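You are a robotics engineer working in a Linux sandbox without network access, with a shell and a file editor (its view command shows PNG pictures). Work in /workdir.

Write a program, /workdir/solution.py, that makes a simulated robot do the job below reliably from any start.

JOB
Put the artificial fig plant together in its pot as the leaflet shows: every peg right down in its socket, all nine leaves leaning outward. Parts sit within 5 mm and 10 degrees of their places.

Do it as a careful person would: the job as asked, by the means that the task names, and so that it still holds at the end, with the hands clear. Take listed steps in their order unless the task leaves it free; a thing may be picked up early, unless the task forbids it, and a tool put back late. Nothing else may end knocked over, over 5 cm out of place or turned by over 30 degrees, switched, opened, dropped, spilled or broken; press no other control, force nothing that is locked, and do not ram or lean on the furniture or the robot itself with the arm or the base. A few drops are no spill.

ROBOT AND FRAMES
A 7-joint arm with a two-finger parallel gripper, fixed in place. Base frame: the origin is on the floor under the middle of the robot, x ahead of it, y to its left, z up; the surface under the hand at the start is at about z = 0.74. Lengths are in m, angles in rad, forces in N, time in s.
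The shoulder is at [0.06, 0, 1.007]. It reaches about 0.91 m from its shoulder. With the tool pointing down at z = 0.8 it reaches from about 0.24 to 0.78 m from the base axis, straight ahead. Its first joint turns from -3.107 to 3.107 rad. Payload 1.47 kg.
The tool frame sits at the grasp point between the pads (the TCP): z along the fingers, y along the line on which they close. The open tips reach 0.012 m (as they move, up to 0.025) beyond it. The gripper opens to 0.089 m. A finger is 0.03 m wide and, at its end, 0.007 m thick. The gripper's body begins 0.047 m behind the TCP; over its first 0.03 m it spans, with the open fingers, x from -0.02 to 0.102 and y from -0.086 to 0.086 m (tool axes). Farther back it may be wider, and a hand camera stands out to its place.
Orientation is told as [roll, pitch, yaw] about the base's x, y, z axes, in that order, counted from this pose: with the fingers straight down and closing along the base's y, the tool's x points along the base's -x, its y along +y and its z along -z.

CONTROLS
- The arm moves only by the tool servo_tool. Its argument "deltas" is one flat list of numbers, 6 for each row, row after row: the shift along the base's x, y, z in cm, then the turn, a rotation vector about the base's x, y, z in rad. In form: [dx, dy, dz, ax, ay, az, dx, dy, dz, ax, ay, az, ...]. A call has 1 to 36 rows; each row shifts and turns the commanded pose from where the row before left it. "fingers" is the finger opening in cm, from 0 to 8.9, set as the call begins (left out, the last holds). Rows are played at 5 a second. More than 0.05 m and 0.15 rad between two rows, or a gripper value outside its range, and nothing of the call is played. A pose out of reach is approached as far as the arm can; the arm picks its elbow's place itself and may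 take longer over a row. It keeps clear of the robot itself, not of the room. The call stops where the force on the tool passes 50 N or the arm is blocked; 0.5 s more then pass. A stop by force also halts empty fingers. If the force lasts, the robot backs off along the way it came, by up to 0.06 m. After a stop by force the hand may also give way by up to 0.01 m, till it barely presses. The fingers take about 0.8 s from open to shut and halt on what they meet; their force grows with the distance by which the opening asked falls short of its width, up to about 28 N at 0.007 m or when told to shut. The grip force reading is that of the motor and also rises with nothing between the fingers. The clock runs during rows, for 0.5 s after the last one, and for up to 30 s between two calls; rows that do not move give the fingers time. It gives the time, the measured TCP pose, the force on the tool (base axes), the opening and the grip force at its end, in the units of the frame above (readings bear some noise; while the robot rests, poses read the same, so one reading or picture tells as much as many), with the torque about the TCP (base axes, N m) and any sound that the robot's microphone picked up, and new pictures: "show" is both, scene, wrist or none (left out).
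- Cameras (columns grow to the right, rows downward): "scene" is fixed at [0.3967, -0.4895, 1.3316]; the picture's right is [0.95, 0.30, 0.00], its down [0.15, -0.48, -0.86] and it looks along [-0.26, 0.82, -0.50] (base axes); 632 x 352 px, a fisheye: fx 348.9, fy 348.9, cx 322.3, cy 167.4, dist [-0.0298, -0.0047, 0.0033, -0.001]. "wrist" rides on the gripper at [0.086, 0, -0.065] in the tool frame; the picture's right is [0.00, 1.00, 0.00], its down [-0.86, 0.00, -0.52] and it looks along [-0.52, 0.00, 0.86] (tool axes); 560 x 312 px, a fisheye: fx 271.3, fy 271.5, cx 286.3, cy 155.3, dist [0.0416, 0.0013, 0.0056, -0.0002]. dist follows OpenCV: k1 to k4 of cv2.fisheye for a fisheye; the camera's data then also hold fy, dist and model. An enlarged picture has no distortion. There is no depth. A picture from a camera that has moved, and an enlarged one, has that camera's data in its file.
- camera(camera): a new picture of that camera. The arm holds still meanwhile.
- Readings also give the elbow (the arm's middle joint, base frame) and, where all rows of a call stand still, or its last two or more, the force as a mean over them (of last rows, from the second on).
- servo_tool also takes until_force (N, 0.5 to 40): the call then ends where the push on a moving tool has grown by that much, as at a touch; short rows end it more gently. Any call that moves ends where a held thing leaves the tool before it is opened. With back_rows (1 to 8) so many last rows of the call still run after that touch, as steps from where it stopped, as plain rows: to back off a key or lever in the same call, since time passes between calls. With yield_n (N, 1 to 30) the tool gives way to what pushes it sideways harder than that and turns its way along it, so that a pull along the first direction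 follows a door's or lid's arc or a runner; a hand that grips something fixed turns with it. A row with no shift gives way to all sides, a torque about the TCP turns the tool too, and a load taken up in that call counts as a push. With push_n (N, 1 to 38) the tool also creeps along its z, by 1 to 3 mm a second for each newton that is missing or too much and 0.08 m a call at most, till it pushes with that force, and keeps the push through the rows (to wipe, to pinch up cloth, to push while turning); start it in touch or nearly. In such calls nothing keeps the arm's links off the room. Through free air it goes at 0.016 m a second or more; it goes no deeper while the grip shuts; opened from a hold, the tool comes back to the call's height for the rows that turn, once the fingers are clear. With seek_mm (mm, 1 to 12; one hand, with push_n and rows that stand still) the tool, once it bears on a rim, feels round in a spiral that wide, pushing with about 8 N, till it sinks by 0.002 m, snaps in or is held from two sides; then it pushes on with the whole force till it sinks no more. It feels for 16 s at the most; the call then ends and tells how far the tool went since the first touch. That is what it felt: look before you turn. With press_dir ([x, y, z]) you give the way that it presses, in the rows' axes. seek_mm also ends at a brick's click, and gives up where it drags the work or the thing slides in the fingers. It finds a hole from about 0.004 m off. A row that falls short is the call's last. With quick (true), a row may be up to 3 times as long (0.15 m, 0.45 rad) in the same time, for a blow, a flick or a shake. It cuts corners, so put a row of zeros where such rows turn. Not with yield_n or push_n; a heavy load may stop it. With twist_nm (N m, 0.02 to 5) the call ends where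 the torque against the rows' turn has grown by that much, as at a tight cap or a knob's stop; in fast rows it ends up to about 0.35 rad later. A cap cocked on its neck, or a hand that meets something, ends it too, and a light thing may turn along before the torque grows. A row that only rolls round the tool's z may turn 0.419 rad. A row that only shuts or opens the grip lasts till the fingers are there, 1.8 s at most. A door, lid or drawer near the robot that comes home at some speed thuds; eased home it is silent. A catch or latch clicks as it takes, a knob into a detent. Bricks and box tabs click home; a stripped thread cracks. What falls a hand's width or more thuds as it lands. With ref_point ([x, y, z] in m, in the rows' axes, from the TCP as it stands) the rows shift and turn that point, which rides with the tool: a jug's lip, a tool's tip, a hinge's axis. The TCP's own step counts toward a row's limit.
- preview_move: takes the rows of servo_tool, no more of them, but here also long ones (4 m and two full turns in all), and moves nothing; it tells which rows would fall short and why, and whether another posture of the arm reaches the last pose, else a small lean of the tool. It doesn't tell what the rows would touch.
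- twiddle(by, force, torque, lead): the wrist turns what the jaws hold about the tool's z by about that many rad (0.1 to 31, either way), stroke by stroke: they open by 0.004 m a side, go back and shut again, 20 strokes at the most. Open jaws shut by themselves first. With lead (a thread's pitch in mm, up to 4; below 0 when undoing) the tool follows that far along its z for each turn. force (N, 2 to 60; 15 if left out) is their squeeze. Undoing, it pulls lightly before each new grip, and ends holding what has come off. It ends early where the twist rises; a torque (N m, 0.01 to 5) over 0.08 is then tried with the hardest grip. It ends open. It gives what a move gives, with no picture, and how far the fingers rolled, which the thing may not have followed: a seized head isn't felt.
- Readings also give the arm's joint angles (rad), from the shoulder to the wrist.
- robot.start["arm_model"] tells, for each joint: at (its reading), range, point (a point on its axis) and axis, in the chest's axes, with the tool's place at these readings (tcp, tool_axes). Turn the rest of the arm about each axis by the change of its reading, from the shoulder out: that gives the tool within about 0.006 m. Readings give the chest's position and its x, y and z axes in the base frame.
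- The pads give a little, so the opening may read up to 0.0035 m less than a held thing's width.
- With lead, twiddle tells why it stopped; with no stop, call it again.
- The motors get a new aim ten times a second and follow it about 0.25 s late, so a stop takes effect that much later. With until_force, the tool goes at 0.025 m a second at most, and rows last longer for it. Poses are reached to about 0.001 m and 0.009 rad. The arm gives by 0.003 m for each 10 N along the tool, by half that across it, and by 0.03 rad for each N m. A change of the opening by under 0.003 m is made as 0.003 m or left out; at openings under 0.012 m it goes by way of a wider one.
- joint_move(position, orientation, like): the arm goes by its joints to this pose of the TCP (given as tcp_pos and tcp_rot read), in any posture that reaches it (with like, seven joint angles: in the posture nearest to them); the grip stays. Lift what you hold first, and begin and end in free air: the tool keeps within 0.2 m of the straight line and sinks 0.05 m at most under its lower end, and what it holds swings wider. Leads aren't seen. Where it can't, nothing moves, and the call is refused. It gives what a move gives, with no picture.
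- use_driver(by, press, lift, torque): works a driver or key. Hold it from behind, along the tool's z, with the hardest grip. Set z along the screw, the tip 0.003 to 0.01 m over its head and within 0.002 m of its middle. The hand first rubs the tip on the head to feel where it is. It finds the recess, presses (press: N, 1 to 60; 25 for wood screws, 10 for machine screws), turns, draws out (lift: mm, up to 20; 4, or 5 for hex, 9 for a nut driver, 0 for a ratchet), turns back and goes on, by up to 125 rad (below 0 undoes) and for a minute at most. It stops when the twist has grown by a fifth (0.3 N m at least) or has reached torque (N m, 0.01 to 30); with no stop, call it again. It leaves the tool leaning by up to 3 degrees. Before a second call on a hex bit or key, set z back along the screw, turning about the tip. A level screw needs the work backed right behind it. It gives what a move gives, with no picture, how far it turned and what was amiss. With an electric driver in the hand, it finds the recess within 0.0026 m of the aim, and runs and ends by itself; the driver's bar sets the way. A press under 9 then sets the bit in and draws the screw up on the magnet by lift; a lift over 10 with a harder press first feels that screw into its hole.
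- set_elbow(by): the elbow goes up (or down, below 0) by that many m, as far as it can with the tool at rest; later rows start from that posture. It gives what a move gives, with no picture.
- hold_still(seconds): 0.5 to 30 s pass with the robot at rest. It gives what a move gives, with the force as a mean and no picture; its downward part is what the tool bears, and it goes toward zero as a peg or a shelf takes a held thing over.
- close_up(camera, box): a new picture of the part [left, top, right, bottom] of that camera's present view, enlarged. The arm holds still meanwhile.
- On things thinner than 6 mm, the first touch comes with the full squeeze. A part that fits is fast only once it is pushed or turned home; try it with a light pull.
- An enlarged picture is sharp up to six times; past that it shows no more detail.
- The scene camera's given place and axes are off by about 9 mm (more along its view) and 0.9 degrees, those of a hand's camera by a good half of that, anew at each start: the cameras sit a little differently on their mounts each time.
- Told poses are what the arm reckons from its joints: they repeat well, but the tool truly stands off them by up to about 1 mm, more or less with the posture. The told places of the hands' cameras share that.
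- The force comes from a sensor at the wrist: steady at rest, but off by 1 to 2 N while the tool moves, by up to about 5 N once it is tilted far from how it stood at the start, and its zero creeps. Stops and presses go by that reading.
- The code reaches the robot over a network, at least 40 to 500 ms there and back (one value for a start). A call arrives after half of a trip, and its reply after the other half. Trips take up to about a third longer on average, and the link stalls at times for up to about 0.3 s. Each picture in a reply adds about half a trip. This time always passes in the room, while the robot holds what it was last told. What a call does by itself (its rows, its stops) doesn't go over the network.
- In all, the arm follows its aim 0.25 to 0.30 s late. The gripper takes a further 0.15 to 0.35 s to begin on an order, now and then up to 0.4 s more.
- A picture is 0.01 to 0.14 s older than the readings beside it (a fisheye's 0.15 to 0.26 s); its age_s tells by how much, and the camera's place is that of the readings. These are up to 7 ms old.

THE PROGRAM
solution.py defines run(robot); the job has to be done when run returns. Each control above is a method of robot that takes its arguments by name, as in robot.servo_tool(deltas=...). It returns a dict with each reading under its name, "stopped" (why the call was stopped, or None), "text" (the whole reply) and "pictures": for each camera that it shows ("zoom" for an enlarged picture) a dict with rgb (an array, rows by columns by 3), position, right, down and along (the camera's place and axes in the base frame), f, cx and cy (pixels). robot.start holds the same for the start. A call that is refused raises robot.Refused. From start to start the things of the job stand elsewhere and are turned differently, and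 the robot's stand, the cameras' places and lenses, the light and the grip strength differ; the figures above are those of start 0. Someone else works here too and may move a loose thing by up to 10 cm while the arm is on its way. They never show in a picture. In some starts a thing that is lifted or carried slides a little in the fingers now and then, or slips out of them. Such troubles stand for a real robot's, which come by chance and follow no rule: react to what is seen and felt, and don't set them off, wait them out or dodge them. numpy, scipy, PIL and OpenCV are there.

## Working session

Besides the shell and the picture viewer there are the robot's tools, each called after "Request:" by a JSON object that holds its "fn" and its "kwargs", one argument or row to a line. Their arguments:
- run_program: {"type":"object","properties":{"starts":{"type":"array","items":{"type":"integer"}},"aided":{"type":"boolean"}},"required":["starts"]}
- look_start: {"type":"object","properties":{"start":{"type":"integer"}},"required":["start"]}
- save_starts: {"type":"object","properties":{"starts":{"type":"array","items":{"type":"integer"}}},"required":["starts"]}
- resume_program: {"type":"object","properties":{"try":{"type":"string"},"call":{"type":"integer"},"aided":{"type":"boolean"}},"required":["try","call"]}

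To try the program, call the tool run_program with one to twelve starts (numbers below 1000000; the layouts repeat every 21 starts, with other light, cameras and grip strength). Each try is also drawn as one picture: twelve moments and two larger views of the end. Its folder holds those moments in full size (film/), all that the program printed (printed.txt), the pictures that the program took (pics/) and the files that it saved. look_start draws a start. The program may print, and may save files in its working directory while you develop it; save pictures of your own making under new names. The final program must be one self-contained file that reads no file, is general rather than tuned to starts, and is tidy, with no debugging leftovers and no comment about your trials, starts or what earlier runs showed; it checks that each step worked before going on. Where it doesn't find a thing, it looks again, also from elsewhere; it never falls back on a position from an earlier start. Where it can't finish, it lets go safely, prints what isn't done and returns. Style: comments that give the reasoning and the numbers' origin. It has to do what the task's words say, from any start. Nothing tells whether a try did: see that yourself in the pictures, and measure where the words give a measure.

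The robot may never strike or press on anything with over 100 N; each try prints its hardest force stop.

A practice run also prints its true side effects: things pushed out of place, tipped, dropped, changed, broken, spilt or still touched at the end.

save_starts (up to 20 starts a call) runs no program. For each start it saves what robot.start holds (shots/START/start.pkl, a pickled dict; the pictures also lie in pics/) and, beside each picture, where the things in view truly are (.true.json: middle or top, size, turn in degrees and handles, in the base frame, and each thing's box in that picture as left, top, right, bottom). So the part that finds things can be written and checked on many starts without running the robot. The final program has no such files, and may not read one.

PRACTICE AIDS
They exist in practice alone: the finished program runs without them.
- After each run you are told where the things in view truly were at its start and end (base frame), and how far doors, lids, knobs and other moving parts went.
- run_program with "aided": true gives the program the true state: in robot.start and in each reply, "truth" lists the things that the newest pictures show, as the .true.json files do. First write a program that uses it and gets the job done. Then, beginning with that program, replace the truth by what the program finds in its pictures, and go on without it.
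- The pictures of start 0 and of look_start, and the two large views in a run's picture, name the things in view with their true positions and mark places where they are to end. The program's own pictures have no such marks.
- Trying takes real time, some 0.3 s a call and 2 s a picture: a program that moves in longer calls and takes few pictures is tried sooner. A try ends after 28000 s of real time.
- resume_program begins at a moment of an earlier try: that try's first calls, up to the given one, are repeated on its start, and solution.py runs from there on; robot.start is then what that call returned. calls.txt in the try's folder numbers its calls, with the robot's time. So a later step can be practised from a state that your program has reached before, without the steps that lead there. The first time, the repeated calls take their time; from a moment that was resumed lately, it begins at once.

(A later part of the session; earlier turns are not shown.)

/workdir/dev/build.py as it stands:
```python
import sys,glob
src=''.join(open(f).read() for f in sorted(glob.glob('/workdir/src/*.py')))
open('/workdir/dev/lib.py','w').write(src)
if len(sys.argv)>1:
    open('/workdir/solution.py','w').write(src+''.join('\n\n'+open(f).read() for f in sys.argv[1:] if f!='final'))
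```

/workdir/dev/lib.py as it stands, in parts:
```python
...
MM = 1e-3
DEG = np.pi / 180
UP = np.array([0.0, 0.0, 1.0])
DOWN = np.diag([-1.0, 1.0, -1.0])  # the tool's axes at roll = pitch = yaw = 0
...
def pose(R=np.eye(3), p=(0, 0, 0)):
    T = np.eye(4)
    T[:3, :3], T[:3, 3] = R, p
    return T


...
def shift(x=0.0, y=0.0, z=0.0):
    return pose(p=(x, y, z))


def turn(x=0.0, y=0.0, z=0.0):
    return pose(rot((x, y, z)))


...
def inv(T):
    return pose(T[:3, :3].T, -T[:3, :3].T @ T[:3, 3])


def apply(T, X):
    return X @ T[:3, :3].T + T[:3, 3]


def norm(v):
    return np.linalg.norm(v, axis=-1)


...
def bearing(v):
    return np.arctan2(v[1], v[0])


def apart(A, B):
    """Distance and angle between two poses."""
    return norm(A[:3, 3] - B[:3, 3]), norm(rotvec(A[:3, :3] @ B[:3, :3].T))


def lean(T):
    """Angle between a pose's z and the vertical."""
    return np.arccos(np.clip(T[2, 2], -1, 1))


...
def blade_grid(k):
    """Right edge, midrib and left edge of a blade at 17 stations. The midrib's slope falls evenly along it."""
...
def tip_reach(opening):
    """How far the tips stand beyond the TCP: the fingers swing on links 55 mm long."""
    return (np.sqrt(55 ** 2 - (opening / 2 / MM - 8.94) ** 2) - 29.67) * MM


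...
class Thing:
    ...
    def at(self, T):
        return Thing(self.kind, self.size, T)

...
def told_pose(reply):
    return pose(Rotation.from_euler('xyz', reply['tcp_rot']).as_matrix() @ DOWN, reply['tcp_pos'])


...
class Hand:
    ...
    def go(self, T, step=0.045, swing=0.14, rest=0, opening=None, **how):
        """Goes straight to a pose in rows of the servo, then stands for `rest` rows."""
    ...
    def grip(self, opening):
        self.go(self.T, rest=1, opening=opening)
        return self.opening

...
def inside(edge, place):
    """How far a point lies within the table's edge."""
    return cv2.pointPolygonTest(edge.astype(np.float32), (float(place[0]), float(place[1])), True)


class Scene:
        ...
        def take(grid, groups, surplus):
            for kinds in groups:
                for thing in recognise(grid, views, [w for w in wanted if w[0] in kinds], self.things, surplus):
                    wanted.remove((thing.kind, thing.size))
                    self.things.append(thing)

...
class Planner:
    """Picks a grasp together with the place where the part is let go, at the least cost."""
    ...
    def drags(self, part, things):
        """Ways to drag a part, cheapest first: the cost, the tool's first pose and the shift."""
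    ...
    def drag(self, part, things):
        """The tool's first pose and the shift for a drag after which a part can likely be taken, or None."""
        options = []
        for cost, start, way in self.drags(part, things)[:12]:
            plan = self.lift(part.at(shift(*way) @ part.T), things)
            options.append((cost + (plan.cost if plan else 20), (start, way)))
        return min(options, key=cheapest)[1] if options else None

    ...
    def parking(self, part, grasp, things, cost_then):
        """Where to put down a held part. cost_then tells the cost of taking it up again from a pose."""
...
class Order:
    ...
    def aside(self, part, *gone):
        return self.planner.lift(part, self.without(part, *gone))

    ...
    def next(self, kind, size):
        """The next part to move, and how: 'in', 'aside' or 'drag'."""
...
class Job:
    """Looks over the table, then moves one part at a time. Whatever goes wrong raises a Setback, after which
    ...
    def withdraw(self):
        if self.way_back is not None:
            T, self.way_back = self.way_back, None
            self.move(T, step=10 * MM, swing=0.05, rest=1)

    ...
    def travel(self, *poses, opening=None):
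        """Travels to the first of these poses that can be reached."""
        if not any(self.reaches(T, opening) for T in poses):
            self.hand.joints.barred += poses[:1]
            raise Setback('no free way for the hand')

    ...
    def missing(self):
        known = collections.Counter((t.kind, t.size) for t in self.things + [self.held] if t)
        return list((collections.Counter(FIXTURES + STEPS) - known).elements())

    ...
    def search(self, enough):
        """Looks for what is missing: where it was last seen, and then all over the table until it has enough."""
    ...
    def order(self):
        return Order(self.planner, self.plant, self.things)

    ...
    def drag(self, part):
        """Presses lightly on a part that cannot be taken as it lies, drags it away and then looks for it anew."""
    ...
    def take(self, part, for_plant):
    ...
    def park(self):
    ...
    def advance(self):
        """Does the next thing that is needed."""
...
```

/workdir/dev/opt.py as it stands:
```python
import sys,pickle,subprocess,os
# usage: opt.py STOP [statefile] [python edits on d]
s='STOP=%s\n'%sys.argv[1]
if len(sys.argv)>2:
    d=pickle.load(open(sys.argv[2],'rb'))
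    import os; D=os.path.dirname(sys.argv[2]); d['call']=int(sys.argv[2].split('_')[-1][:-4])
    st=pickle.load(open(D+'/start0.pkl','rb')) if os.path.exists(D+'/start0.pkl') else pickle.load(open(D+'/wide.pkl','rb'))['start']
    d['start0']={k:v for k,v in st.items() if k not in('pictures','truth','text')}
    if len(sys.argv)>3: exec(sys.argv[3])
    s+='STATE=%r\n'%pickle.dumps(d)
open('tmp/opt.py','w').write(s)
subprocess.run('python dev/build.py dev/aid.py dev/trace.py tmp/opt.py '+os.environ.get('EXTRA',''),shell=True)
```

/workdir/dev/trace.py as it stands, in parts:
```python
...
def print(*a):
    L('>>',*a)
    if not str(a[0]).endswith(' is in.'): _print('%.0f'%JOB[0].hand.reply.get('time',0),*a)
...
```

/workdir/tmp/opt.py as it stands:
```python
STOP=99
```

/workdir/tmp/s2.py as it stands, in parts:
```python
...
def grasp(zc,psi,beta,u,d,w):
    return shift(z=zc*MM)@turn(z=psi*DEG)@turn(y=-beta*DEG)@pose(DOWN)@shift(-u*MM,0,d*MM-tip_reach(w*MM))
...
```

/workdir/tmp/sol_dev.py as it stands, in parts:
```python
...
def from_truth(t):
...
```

```bash
cd /workdir && cat > dev/dragtest.py <<'EOF'
# ---- development only: drops parts and drags them
RND=np.random.default_rng(int(time.time()*1e3)%2**31+os.getpid())
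_presses=presses
def presses(part):
    want=RND.choice([0,16,32,48])
    return [(c+RND.random()+abs(180-lean(T)/DEG-want)/5,T) for c,T in _presses(part)]
def pdrag(self,part,things):
    o=[o for o in self.drags(part,things) if norm(o[2])>0.05][:6]
    if o:
        o=o[RND.integers(len(o))]; LASTP[0]='lean %.0f at %s'%(180-lean(o[1])/DEG,np.round(apply(inv(part.T),apply(o[1],UP*0.025))/MM).tolist()); return o[1:]
LASTP=['']; Planner.drag=pdrag
def refind(self):
    before=list(self.things); self.search(lambda: not self.missing()); return [t for t in self.things if t not in before][0]
def build(self):
    while self.plant is None:
        try: self.advance()
        except Setback as e: print(e)
    todo=[('leaf',1),('leaf',0),('leaf',2),[('trunk',1),('bud',None),('trunk',2)][RND.integers(3)]]
    for kz in todo:
        try:
            self.doubt=False
            if self.held: self.park()
            if self.missing(): self.search(lambda: not self.missing())
            part=next(t for t in self.things if (t.kind,t.size)==kz and self.order().aside(t))
            self.take(part,False); self.withdraw()
            end=self.planner.parking(part,self.grasp,self.things,lambda T:10*max(0.2-inside(self.scene.edge,part.at(T).middle),0))
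            self.travel(shift(z=0.1)@end@self.grasp.G); self.hand.grip(self.grasp.width+12*MM); self.clues.append(part.middle); self.held=None
            part=refind(self)
            for k in range(2):
                m0,T0=part.middle,part.T
                try: self.drag(part)
                except Setback as e:
                    if 'dragged' not in str(e): print(e); break
                self.doubt=False; plan=part.middle-m0; part=refind(self)
                print('DRAG',part.name,'tilt %.0f'%(lean(T0)/DEG),LASTP[0],'plan',np.round(plan[:2]/MM).tolist(),'got',np.round((part.middle-m0)[:2]/MM).tolist(),'turned %.0f'%(apart(T0,part.T)[1]/DEG))
        except Exception as e: print('X',repr(e))
Job.build=build; Job.SEARCHES=1
EOF
EXTRA=dev/dragtest.py python dev/opt.py 99
```

```text
(no output)
```

Request:
{"fn": "run_program", "kwargs": {
  "starts": [142,143,144],
  "aided": true
}}

```text
start 142: the program ran to its end; ended at 751 s after 475 calls; force stops 0; side effects: none; picture: runs/043_start142/film.png
truly, at the start (base frame, m): white plant pot middle [0.571, 0.126, 0.784], turned -124.0 degrees; gravel bed middle [0.436, 0.048, 0.748], turned -89.0 degrees; long trunk piece middle [0.386, 0.215, 0.782], turned -160.0 degrees; large plastic leaf middle [0.635, 0.313, 0.797], turned 0.0 degrees; large plastic leaf middle [0.635, 0.401, 0.797], turned 0.0 degrees; large plastic leaf middle [0.608, 0.515, 0.744], turned -45.0 degrees; medium trunk piece middle [0.344, 0.475, 0.778], turned -116.0 degrees; medium plastic leaf middle [0.562, -0.093, 0.744], turned 162.0 degrees; medium plastic leaf middle [0.636, -0.269, 0.744], turned -11.0 degrees; medium plastic leaf middle [0.6, -0.359, 0.8], turned 10.0 degrees; short trunk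 piece middle [0.344, 0.337, 0.774], turned 115.0 degrees; small plastic leaf middle [0.465, -0.048, 0.744], turned 45.0 degrees; small plastic leaf middle [0.497, -0.283, 0.749], turned -86.0 degrees; small plastic leaf middle [0.367, -0.332, 0.754], turned -84.0 degrees; plastic bud middle [0.442, -0.403, 0.784], turned -80.0 degrees; stem holder middle [0.498, -0.296, 0.753], turned -80.0 degrees
truly, at the end (base frame, m): white plant pot middle [0.571, 0.126, 0.784], turned -124.0 degrees; gravel bed middle [0.436, 0.048, 0.748], turned -89.0 degrees; long trunk piece middle [0.386, 0.215, 0.782], turned -160.0 degrees; large plastic leaf middle [0.36, 0.585, 0.744], turned 15.0 degrees; large plastic leaf middle [0.635, 0.4, 0.797], turned 0.0 degrees; large plastic leaf middle [0.608, 0.515, 0.744], turned -45.0 degrees; medium trunk piece middle [0.344, 0.475, 0.778], turned -116.0 degrees; medium plastic leaf middle [0.517, -0.458, 0.744], turned -19.0 degrees; medium plastic leaf middle [0.636, -0.269, 0.744], turned -11.0 degrees; medium plastic leaf middle [0.6, -0.359, 0.8], turned 10.0 degrees; short trunk piece middle [0.335, 0.343, 0.766], turned 41.0 degrees; small plastic leaf middle [0.465, -0.048, 0.744], turned 45.0 degrees; small plastic leaf middle [0.436, -0.149, 0.745], turned -178.0 degrees; small plastic leaf middle [0.367, -0.332, 0.754], turned -84.0 degrees; plastic bud middle [0.442, -0.403, 0.784], turned -80.0 degrees
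216 DRAG medium leaf tilt 52 lean 16 at [26.0, -0.0, 61.0] plan [66.0, 27.0] got [0.0, 2.0] turned 16
262 DRAG medium leaf tilt 54 lean 16 at [14.0, -10.0, 45.0] plan [71.0, -0.0] got [-0.0, -1.0] turned 0
365 DRAG large leaf tilt 43 lean 0 at [42.0, 4.0, 66.0] plan [-0.0, -70.0] got [-1.0, -0.0] turned 0
412 DRAG large leaf tilt 43 lean 32 at [41.0, 12.0, 60.0] plan [130.0, 1.0] got [1.0, 0.0] turned 0
532 DRAG small leaf tilt 63 lean 32 at [5.0, 0.0, 45.0] plan [-49.0, 49.0] got [-0.0, -1.0] turned 1
589 DRAG small leaf tilt 63 lean 32 at [8.0, 9.0, 49.0] plan [120.0, 50.0] got [5.0, 1.0] turned 2
694 DRAG short trunk tilt 0 lean 32 at [1.0, -6.0, 56.0] plan [-64.0, -26.0] got [-36.0, -39.0] turned 135
748 DRAG short trunk tilt 90 lean 16 at [14.0, -36.0, 16.0] plan [0.0, -70.0] got [-0.0, -6.0] turned 1
751 Not done. Still to be put in: gravel bed, long trunk, large leaf, large leaf, large leaf, medium trunk, medium leaf, medium leaf, medium leaf, short trunk, small leaf, small leaf, small leaf, bud
lacking 14 cpu 75 MB 274 178

start 143: the program ran to its end; ended at 561 s after 400 calls; force stops 0; side effects: none; picture: runs/043_start143/film.png
truly, at the start (base frame, m): white plant pot middle [0.539, -0.149, 0.784], turned -68.0 degrees; gravel bed middle [0.366, -0.152, 0.748], turned -175.0 degrees; long trunk piece middle [0.36, 0.031, 0.782], turned -51.0 degrees; large plastic leaf middle [0.638, 0.039, 0.797], turned -2.0 degrees; large plastic leaf middle [0.675, 0.147, 0.747], turned -17.0 degrees; large plastic leaf middle [0.723, 0.35, 0.744], turned 70.0 degrees; medium trunk piece middle [0.513, 0.139, 0.782], turned -19.0 degrees; medium plastic leaf middle [0.556, -0.375, 0.753], turned -157.0 degrees; medium plastic leaf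 middle [0.56, -0.483, 0.754], turned 147.0 degrees; medium plastic leaf middle [0.561, -0.664, 0.744], turned -170.0 degrees; short trunk piece middle [0.334, 0.211, 0.774], turned -12.0 degrees; small plastic leaf middle [0.452, -0.307, 0.797], turned 2.0 degrees; small plastic leaf middle [0.328, -0.361, 0.744], turned 152.0 degrees; small plastic leaf middle [0.455, -0.435, 0.797], turned 2.0 degrees; plastic bud middle [0.43, -0.5, 0.784], turned -88.0 degrees; stem holder middle [0.535, 0.13, 0.753], turned -92.0 degrees
truly, at the end (base frame, m): white plant pot middle [0.539, -0.149, 0.784], turned -68.0 degrees; gravel bed middle [0.366, -0.152, 0.748], turned -175.0 degrees; long trunk piece middle [0.36, 0.031, 0.782], turned -51.0 degrees; large plastic leaf middle [0.638, 0.039, 0.797], turned -2.0 degrees; large plastic leaf middle [0.408, 0.314, 0.744], turned 29.0 degrees; large plastic leaf middle [0.723, 0.35, 0.744], turned 70.0 degrees; medium trunk piece middle [0.513, 0.139, 0.782], turned -19.0 degrees; medium plastic leaf middle [0.448, -0.615, 0.76], turned 104.0 degrees; medium plastic leaf middle [0.56, -0.483, 0.754], turned 147.0 degrees; medium plastic leaf middle [0.561, -0.664, 0.744], turned -170.0 degrees; short trunk piece middle [0.523, 0.336, 0.767], turned -156.0 degrees; small plastic leaf middle [0.452, -0.307, 0.797], turned 2.0 degrees; small plastic leaf middle [0.352, -0.384, 0.745], turned -123.0 degrees; small plastic leaf middle [0.455, -0.435, 0.797], turned 2.0 degrees; plastic bud middle [0.43, -0.5, 0.784], turned -88.0 degrees; stem holder middle [0.535, 0.13, 0.753], turned -92.0 degrees
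192 DRAG medium leaf tilt 131 lean 16 at [27.0, -3.0, 37.0] plan [-64.0, -27.0] got [0.0, 0.0] turned 1
233 DRAG medium leaf tilt 131 lean 32 at [29.0, -3.0, 37.0] plan [-64.0, -27.0] got [-1.0, -0.0] turned 0
339 DRAG large leaf tilt 44 lean 48 at [28.0, 0.0, 59.0] plan [-49.0, 49.0] got [0.0, -0.0] turned 0
388 DRAG large leaf tilt 44 lean 48 at [29.0, -8.0, 53.0] plan [-26.0, 64.0] got [0.0, -1.0] turned 0
445 X KeyError('holder')
543 DRAG short trunk tilt 0 lean 0 at [-0.0, 0.0, 52.0] plan [0.0, 70.0] got [5.0, 20.0] turned 143
558 not where it was: short trunk
560 Not done. Still to be put in: gravel bed, long trunk, large leaf, large leaf, large leaf, medium trunk, medium leaf, medium leaf, medium leaf, short trunk, small leaf, small leaf, small leaf, bud
lacking 14 cpu 67 MB 302 181

start 144: the program ran to its end; ended at 596 s after 373 calls; force stops 0; side effects: none; picture: runs/043_start144/film.png
truly, at the start (base frame, m): white plant pot middle [0.537, -0.059, 0.784], turned 93.0 degrees; gravel bed middle [0.347, -0.124, 0.748], turned -76.0 degrees; long trunk piece middle [0.365, 0.136, 0.782], turned 91.0 degrees; large plastic leaf middle [0.695, 0.103, 0.744], turned 114.0 degrees; large plastic leaf middle [0.581, 0.255, 0.797], turned 0.0 degrees; large plastic leaf middle [0.666, 0.418, 0.744], turned -80.0 degrees; medium trunk piece middle [0.398, 0.438, 0.777], turned -26.0 degrees; medium plastic leaf middle [0.548, -0.189, 0.744], turned -2.0 degrees; medium plastic leaf middle [0.529, -0.299, 0.747], turned -176.0 degrees; medium plastic leaf middle [0.482, -0.457, 0.8], turned 3.0 degrees; short trunk piece middle [0.325, 0.23, 0.774], turned 132.0 degrees; small plastic leaf middle [0.351, -0.247, 0.747], turned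 113.0 degrees; small plastic leaf middle [0.341, -0.351, 0.797], turned 3.0 degrees; small plastic leaf middle [0.344, -0.415, 0.797], turned 3.0 degrees; plastic bud middle [0.32, -0.481, 0.784], turned -87.0 degrees; stem holder middle [0.475, 0.255, 0.753], turned -90.0 degrees
truly, at the end (base frame, m): white plant pot middle [0.537, -0.059, 0.784], turned 93.0 degrees; gravel bed middle [0.347, -0.124, 0.748], turned -76.0 degrees; long trunk piece middle [0.365, 0.136, 0.782], turned 91.0 degrees; large plastic leaf middle [0.537, 0.451, 0.744], turned 150.0 degrees; large plastic leaf middle [0.581, 0.255, 0.797], turned 0.0 degrees; large plastic leaf middle [0.666, 0.418, 0.744], turned -80.0 degrees; medium trunk piece middle [0.398, 0.438, 0.777], turned -26.0 degrees; medium plastic leaf middle [0.548, -0.189, 0.744], turned -2.0 degrees; medium plastic leaf middle [0.548, -0.381, 0.744], turned 18.0 degrees; medium plastic leaf middle [0.482, -0.457, 0.8], turned 3.0 degrees; short trunk piece middle [0.718, 0.214, 0.767], turned 28.0 degrees; small plastic leaf middle [0.683, -0.393, 0.745], turned -112.0 degrees; small plastic leaf middle [0.341, -0.351, 0.797], turned 3.0 degrees; small plastic leaf middle [0.344, -0.415, 0.797], turned 3.0 degrees; plastic bud middle [0.32, -0.481, 0.784], turned -87.0 degrees
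236 DRAG medium leaf tilt 54 lean 16 at [16.0, -13.0, 47.0] plan [65.0, -27.0] got [-0.0, -1.0] turned 17
286 DRAG medium leaf tilt 52 lean 0 at [30.0, 0.0, 61.0] plan [65.0, -27.0] got [-0.0, -1.0] turned 15
307 X Setback('no free way for the hand')
426 DRAG small leaf tilt 62 lean 32 at [13.0, 10.0, 56.0] plan [-65.0, -26.0] got [1.0, -0.0] turned 0
479 DRAG small leaf tilt 62 lean 48 at [5.0, 10.0, 47.0] plan [-51.0, 121.0] got [1.0, 1.0] turned 1
592 not where it was: short trunk
596 Not done. Still to be put in: gravel bed, long trunk, large leaf, large leaf, large leaf, medium trunk, medium leaf, medium leaf, medium leaf, short trunk, small leaf, small leaf, small leaf, bud
lacking 14 cpu 66 MB 275 183
```

```bash
cd /workdir && grep -A24 " DRAG" runs/043_start143/log.txt | grep -E "DRAG|until_force|servo 2 " | cut -c1-170 | head -40; grep -B3 -A3 "KeyError" runs/043_start143/log.txt | cut -c1-400
```

```text
 150.7 #123 DRAG medium leaf [ 0.46  -0.666  0.752] tilt 131
 168.8 #132    servo 9 {'until_force': 10} p [0.4478, -0.6139, 0.7723] F [0.1, 0.3, 0.1] w 0.0   q [-0.9, 1.0, -0.09, 1.16, -0.16, 0.79, 2.47]
 171.9 #133    servo 8 {'until_force': 3} p [0.4477, -0.6139, 0.7714] F [-0.3, 0.7, 1.0] w 0.0 stopped in row 4: the force on the tool changed by as much a  q [-0.9, 1.0,
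 173.4 #134    servo 16 {'until_force': 12} p [0.3828, -0.6409, 0.7694] F [-0.1, 0.7, 0.2] w 0.0   q [-1.0, 0.95, -0.1, 1.26, -0.14, 0.72, 2.36]
 177.3 #135    servo 2 {} p [0.3828, -0.6409, 0.7773] F [-0.2, 0.4, 0.1] w 0.0   q [-1.0, 0.94, -0.1, 1.26, -0.13, 0.73, 2.35]
 192.0 #144 >> DRAG medium leaf tilt 131 lean 16 at [27.0, -3.0, 37.0] plan [-64.0, -27.0] got [0.0, 0.0] turned 1
 192.0 #144 DRAG medium leaf [ 0.46  -0.665  0.753] tilt 131
 206.1 #153    servo 9 {'until_force': 10} p [0.4492, -0.6072, 0.7723] F [0.1, 0.3, 0.2] w 0.0   q [-0.81, 0.91, -0.17, 1.42, -0.59, 0.52, -0.24]
 209.2 #154    servo 9 {'until_force': 3} p [0.4496, -0.6073, 0.7697] F [-0.1, 0.8, 1.0] w 0.0 stopped in row 6: the force on the tool changed by as much a  q [-0.81, 0.9
 211.0 #155    servo 16 {'until_force': 12} p [0.3853, -0.6343, 0.7678] F [0.0, 0.2, 0.2] w 0.0   q [-0.91, 0.87, -0.18, 1.51, -0.6, 0.41, -0.31]
 214.9 #156    servo 2 {} p [0.3848, -0.634, 0.7757] F [-0.2, 0.5, 0.5] w 0.0   q [-0.91, 0.85, -0.18, 1.52, -0.6, 0.42, -0.32]
 233.3 #167 >> DRAG medium leaf tilt 131 lean 32 at [29.0, -3.0, 37.0] plan [-64.0, -27.0] got [-1.0, -0.0] turned 0
 250.5 #178    servo 7 {'until_force': 10} p [0.6298, 0.1698, 0.7992] F [0.2, 0.4, 0.3] w 0.0199   q [0.28, 0.99, -0.02, 1.0, 0.06, 1.55, -2.24]
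 253.3 #180    servo 5 {'until_force': 10} p [0.6242, 0.1682, 0.7865] F [0.1, 0.2, 0.3] w 0.0199   q [0.28, 0.98, -0.01, 1.06, 0.06, 1.5, -2.25]
 255.4 #182    servo 4 {'until_force': 10} p [0.6244, 0.1696, 0.7857] F [0.1, 0.4, 0.1] w 0.0199   q [0.28, 0.98, -0.01, 1.06, 0.06, 1.5, -2.24]
 257.3 #184    servo 4 {'until_force': 10} p [0.6239, 0.1683, 0.7857] F [0.0, 0.4, 0.2] w 0.0199   q [0.28, 0.98, -0.01, 1.06, 0.05, 1.5, -2.24]
 288.7 #211 DRAG large leaf [0.358 0.273 0.751] tilt 44
 304.9 #220    servo 9 {'until_force': 10} p [0.4009, 0.3013, 0.7927] F [0.1, 0.4, 0.1] w 0.0   q [0.35, 0.28, 0.1, 2.39, 1.38, 0.78, -0.92]
 308.0 #221    servo 28 {'until_force': 3} p [0.4017, 0.3015, 0.7882] F [-0.1, 0.3, 0.9] w 0.0 stopped in row 7: the force on the tool changed by as much a  q [0.34, 0.3,
 310.1 #222    servo 16 {'until_force': 12} p [0.3513, 0.3507, 0.7868] F [0.3, 0.3, -0.1] w 0.0   q [0.44, 0.26, 0.21, 2.44, 1.57, 0.68, -0.96]
 314.0 #223    servo 2 {} p [0.3518, 0.3508, 0.7946] F [-0.1, 0.5, 0.0] w 0.0   q [0.44, 0.24, 0.21, 2.45, 1.56, 0.68, -0.94]
 338.9 #244 >> DRAG large leaf tilt 44 lean 48 at [28.0, 0.0, 59.0] plan [-49.0, 49.0] got [0.0, -0.0] turned 0
 338.9 #244 DRAG large leaf [0.359 0.273 0.751] tilt 44
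 356.6 #253    servo 9 {'until_force': 10} p [0.3917, 0.3265, 0.7897] F [-0.1, 0.2, -0.5] w 0.0   q [1.13, 0.59, -0.05, 1.87, -0.69, 1.27, -2.17]
 359.7 #254    servo 26 {'until_force': 3} p [0.3918, 0.3269, 0.7861] F [0.0, 0.1, 0.3] w 0.0 stopped in row 5: the force on the tool changed by as much a  q [1.13, 0.6, 
 361.4 #255    servo 16 {'until_force': 12} p [0.3653, 0.3915, 0.785] F [-0.1, -0.2, -0.4] w 0.0   q [1.19, 0.74, 0.0, 1.64, -0.63, 1.4, -2.17]
 365.3 #256    servo 2 {} p [0.3653, 0.391, 0.7922] F [0.1, 0.1, -0.4] w 0.0   q [1.19, 0.72, 0.0, 1.64, -0.63, 1.42, -2.17]
 387.7 #275 >> DRAG large leaf tilt 44 lean 48 at [29.0, -8.0, 53.0] plan [-26.0, 64.0] got [0.0, -1.0] turned 0
 406.3 #289    servo 7 {'until_force': 10} p [0.3581, -0.3759, 0.7907] F [0.0, 0.4, -0.4] w 0.0199   q [-0.86, 0.3, -0.04, 2.22, 0.03, 0.6, 2.7]
 409.1 #291    servo 5 {'until_force': 10} p [0.3579, -0.3761, 0.7755] F [0.2, 0.3, -0.6] w 0.0199   q [-0.87, 0.34, -0.04, 2.22, 0.05, 0.56, 2.68]
 444.7 #318 DRAG holder [ 0.5   -0.403  0.739] tilt 0
 460.2 #330    servo 7 {'until_force': 10} p [0.3278, 0.2118, 0.8341] F [-0.1, 0.6, -0.3] w 0.0288   q [0.61, -0.2, 0.06, 2.68, 0.02, 0.66, -1.23]
 463.0 #332    servo 5 {'until_force': 10} p [0.328, 0.212, 0.819] F [-0.1, 0.5, -0.5] w 0.0288   q [0.61, -0.15, 0.06, 2.69, 0.02, 0.6, -1.23]
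 499.8 #361 DRAG short trunk [0.528 0.321 0.759] tilt 0
 509.4 #368    servo 9 {'until_force': 10} p [0.5288, 0.321, 0.8363] F [0.1, 0.5, -0.4] w 0.0   q [0.48, 0.48, 0.13, 1.79, -0.07, 0.88, -1.45]
 512.6 #369    servo 36 {'until_force': 3} p [0.5295, 0.3217, 0.8311] F [-0.3, 0.4, 0.2] w 0.0 stopped in row 8: the force on the tool changed by as much a  q [0.48, 0.49
 514.8 #370    servo 16 {'until_force': 12} p [0.529, 0.3918, 0.8294] F [0.2, 0.3, -0.3] w 0.0   q [0.58, 0.62, 0.15, 1.58, -0.1, 0.95, -1.34]
 518.7 #371    servo 2 {} p [0.529, 0.392, 0.838] F [0.1, 0.3, -0.3] w 0.0   q [0.57, 0.61, 0.15, 1.58, -0.1, 0.96, -1.34]
 543.0 #393 >> DRAG short trunk tilt 0 lean 0 at [-0.0, 0.0, 52.0] plan [0.0, 70.0] got [5.0, 20.0] turned 143
 543.0 #393 DRAG short trunk [0.527 0.358 0.784] tilt 137
 444.7 #318     @ [0.12, 0.34, 0.64] aim [-0.46, 0.58, -0.02]
 444.7 #318   things holder [0.534 0.129 0.751] 0; leaflet [ 0.792 -0.356  0.875] 0; large leaf [0.722 0.349 0.742] 41; large leaf [0.637 0.038 0.795] 4; medium leaf [ 0.56  -0.484  0.751] 45; small leaf [ 0.451 -0.307  0.796] 3; small leaf [ 0.455 -0.436  0.796] 3; bud [ 0.432 -0.502  0.78 ] 5; gravel bed [ 0.366 -0.152  0.747] 0; medium trunk [0.52  0.129 0.782] 0; long trunk [0.357 0.046 0.782]
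 444.7 #318 DRAG holder [ 0.5   -0.403  0.739] tilt 0
 444.7 #318 >> X KeyError('holder')
 444.7 #318 TAKE short trunk [0.327 0.212 0.759] tilt 0 False
 444.7 #319    joint 0 {} p [0.4639, -0.2261, 0.9606] F [-0.1, 0.3, -0.7] w 0.0   q [-1.0, 0.01, 0.49, 2.04, 0.0, 1.12, -2.51] like [-0.26, -0.0, 0.25, 0.0, -0.0, -0.0, 0.01]
 448.8 #320    joint 0 {} p [0.504, -0.0326, 0.9398] F [-0.1, 0.3, -0.5] w 0.0   q [-0.22, -0.03, 0.14, 2.15, 0.0, 1.04, -2.39] like [0.01, -0.0, -0.01, 0.0, -0.0, -0.0, 0.0]
```

```bash
cd /workdir && cat > dev/drag2.py <<'EOF'
def build(self):
    h=self.hand
    def leaves():
        return [t for t in h.robot.camera(camera='scene').get('truth',[]) if 'leaf' in t['name'] and 'leaflet' not in t['name']]
    ts=[t for t in h.robot.start['truth'] if 'leaf' in t['name'] and 'leaflet' not in t['name'] and t['centre'][2]<0.7455]
    h.grip(0)
    modes=[(5,0,0),(12,0,0),(5,30,0),(5,30,90)]
    for t in ts[:2]:
        for N,ln,spin in modes:
            part=from_truth(t); P=apply(part.T,blade_grid(part.size)[6,1]*MM)
            out=bearing(P); way=-0.025*np.array([np.cos(out),np.sin(out),0])
            R=turn(z=out)@turn(y=-ln*DEG)@turn(z=spin*DEG)@pose(DOWN)
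            edge=np.r_[np.clip(-10*R[2,:2],-1,1)*(12*MM,7*MM),tip_reach(0)]
            T=shift(*P+UP*0.02)@R@shift(*-edge)
            h.go(shift(*h.T[:2,3],1.0)@pose(h.T[:3,:3])); h.go(shift(*T[:2,3],1.0)@R); h.go(T,rest=2,step=0.03)
            h.go(shift(z=-0.05)@T,step=1.5*MM,rest=1,until_force=3); z0=h.T[2,3]
            h.go(h.T,rest=6,push_n=N,press_dir=[0,0,-1]); F0=h.force; z1=h.T[2,3]
            try: h.go(shift(*way)@h.T,step=4*MM,push_n=N,press_dir=[0,0,-1],until_force=15); how='uf'
            except h.robot.Refused as e: h.go(shift(*way)@h.T,step=4*MM,push_n=N,press_dir=[0,0,-1]); how=str(e)[:80]
            F1=h.force; st=h.reply['stopped']; h.T=told_pose(h.reply); z2=h.T[2,3]
            h.go(shift(z=0.12)@h.T,step=0.02,rest=2)
            new=min(h.robot.camera(camera='wrist')['truth'],key=lambda u:norm(np.subtract(u['centre'],t['centre']))+(u['name']!=t['name']))
            print(t['name'],N,ln,spin,how,st,'dz',np.round([(z1-z0)/MM,(z2-z1)/MM],1),F0,F1,'plan',np.round(way/MM),'got',np.round(np.subtract(new['centre'],t['centre'])/MM)); t=new
Job.build=build; Job.leave=lambda s:None
EOF
EXTRA=dev/drag2.py python dev/opt.py 99
```

```text
(no output)
```

Request:
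{"fn": "run_program", "kwargs": {
  "starts": [144],
  "aided": true
}}

```text
start 144: the program ran to its end; ended at 154 s after 67 calls; force stops 0; side effects: none; picture: runs/044_start144/film.png
truly, at the start (base frame, m): white plant pot middle [0.537, -0.059, 0.784], turned 93.0 degrees; gravel bed middle [0.347, -0.124, 0.748], turned -76.0 degrees; long trunk piece middle [0.365, 0.136, 0.782], turned 91.0 degrees; large plastic leaf middle [0.695, 0.103, 0.744], turned 114.0 degrees; large plastic leaf middle [0.581, 0.255, 0.797], turned 0.0 degrees; large plastic leaf middle [0.666, 0.418, 0.744], turned -80.0 degrees; medium trunk piece middle [0.398, 0.438, 0.777], turned -26.0 degrees; medium plastic leaf middle [0.548, -0.189, 0.744], turned -2.0 degrees; medium plastic leaf middle [0.529, -0.299, 0.747], turned -176.0 degrees; medium plastic leaf middle [0.482, -0.457, 0.8], turned 3.0 degrees; short trunk piece middle [0.325, 0.23, 0.774], turned 132.0 degrees; small plastic leaf middle [0.351, -0.247, 0.747], turned 113.0 degrees; small plastic leaf middle [0.341, -0.351, 0.797], turned 3.0 degrees; small plastic leaf middle [0.344, -0.415, 0.797], turned 3.0 degrees; plastic bud middle [0.32, -0.481, 0.784], turned -87.0 degrees; stem holder middle [0.475, 0.255, 0.753], turned -90.0 degrees
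truly, at the end (base frame, m): white plant pot middle [0.537, -0.059, 0.784], turned 93.0 degrees; gravel bed middle [0.347, -0.124, 0.748], turned -76.0 degrees; long trunk piece middle [0.365, 0.136, 0.782], turned 91.0 degrees; large plastic leaf middle [0.694, 0.103, 0.744], turned 101.0 degrees; large plastic leaf middle [0.581, 0.255, 0.797], turned 0.0 degrees; large plastic leaf middle [0.665, 0.418, 0.744], turned -67.0 degrees; medium trunk piece middle [0.398, 0.438, 0.777], turned -26.0 degrees; medium plastic leaf middle [0.548, -0.189, 0.744], turned -2.0 degrees; medium plastic leaf middle [0.529, -0.299, 0.747], turned -176.0 degrees; medium plastic leaf middle [0.482, -0.457, 0.8], turned 3.0 degrees; short trunk piece middle [0.325, 0.23, 0.774], turned 132.0 degrees; small plastic leaf middle [0.351, -0.247, 0.747], turned 113.0 degrees; small plastic leaf middle [0.341, -0.351, 0.797], turned 3.0 degrees; small plastic leaf middle [0.344, -0.415, 0.797], turned 3.0 degrees; plastic bud middle [0.32, -0.481, 0.784], turned -87.0 degrees; stem holder middle [0.475, 0.255, 0.753], turned -90.0 degrees
20 large plastic leaf 5 0 0 uf None dz [ 0.  -4.4] [-0.9  0.4  4.5] [ 0.3 -1.1  2. ] plan [-25.  -4.  -0.] got [-1.  0.  0.]
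36 large plastic leaf 12 0 0 uf None dz [ 0.  -4.9] [-3.4 -0.6 12.3] [ 1.1 -0.7  7.9] plan [-25.  -4.  -0.] got [0. 0. 0.]
53 large plastic leaf 5 30 0 uf None dz [ 0.  -6.1] [0.1 0.7 4.9] [0.7 0.6 2. ] plan [-25.  -4.  -0.] got [0. 0. 0.]
75 large plastic leaf 5 30 90 uf None dz [-15.3 -18.6] [ 0.6  0.3 -1.3] [ 0.2  0.5 -1.3] plan [-25.  -4.  -0.] got [0. 0. 0.]
100 large plastic leaf 5 0 0 uf None dz [ 0.  -5.5] [-0.7 -0.1  4.7] [-0.2  0.1  1.8] plan [-21. -13.  -0.] got [-2. -1.  0.]
123 large plastic leaf 12 0 0 uf None dz [-8.8 -2.1] [-3.3 -2.7 12.2] [-0.2  1.4  9.8] plan [-21. -13.  -0.] got [1. 2. 0.]
140 large plastic leaf 5 30 0 uf None dz [ 0.  -6.6] [0.  0.6 5.6] [0.4 1.1 1.3] plan [-21. -13.  -0.] got [ 0. -1.  0.]
153 large plastic leaf 5 30 90 uf None dz [-16.5 -19.7] [ 0.2  0.7 -1.5] [ 0.2  0.8 -1.5] plan [-21. -13.  -0.] got [0. 0. 0.]
153 Not done. Still to be put in: gravel bed, long trunk, large leaf, large leaf, large leaf, medium trunk, medium leaf, medium leaf, medium leaf, short trunk, small leaf, small leaf, small leaf, bud
lacking 14 cpu 0 MB 95 48
```

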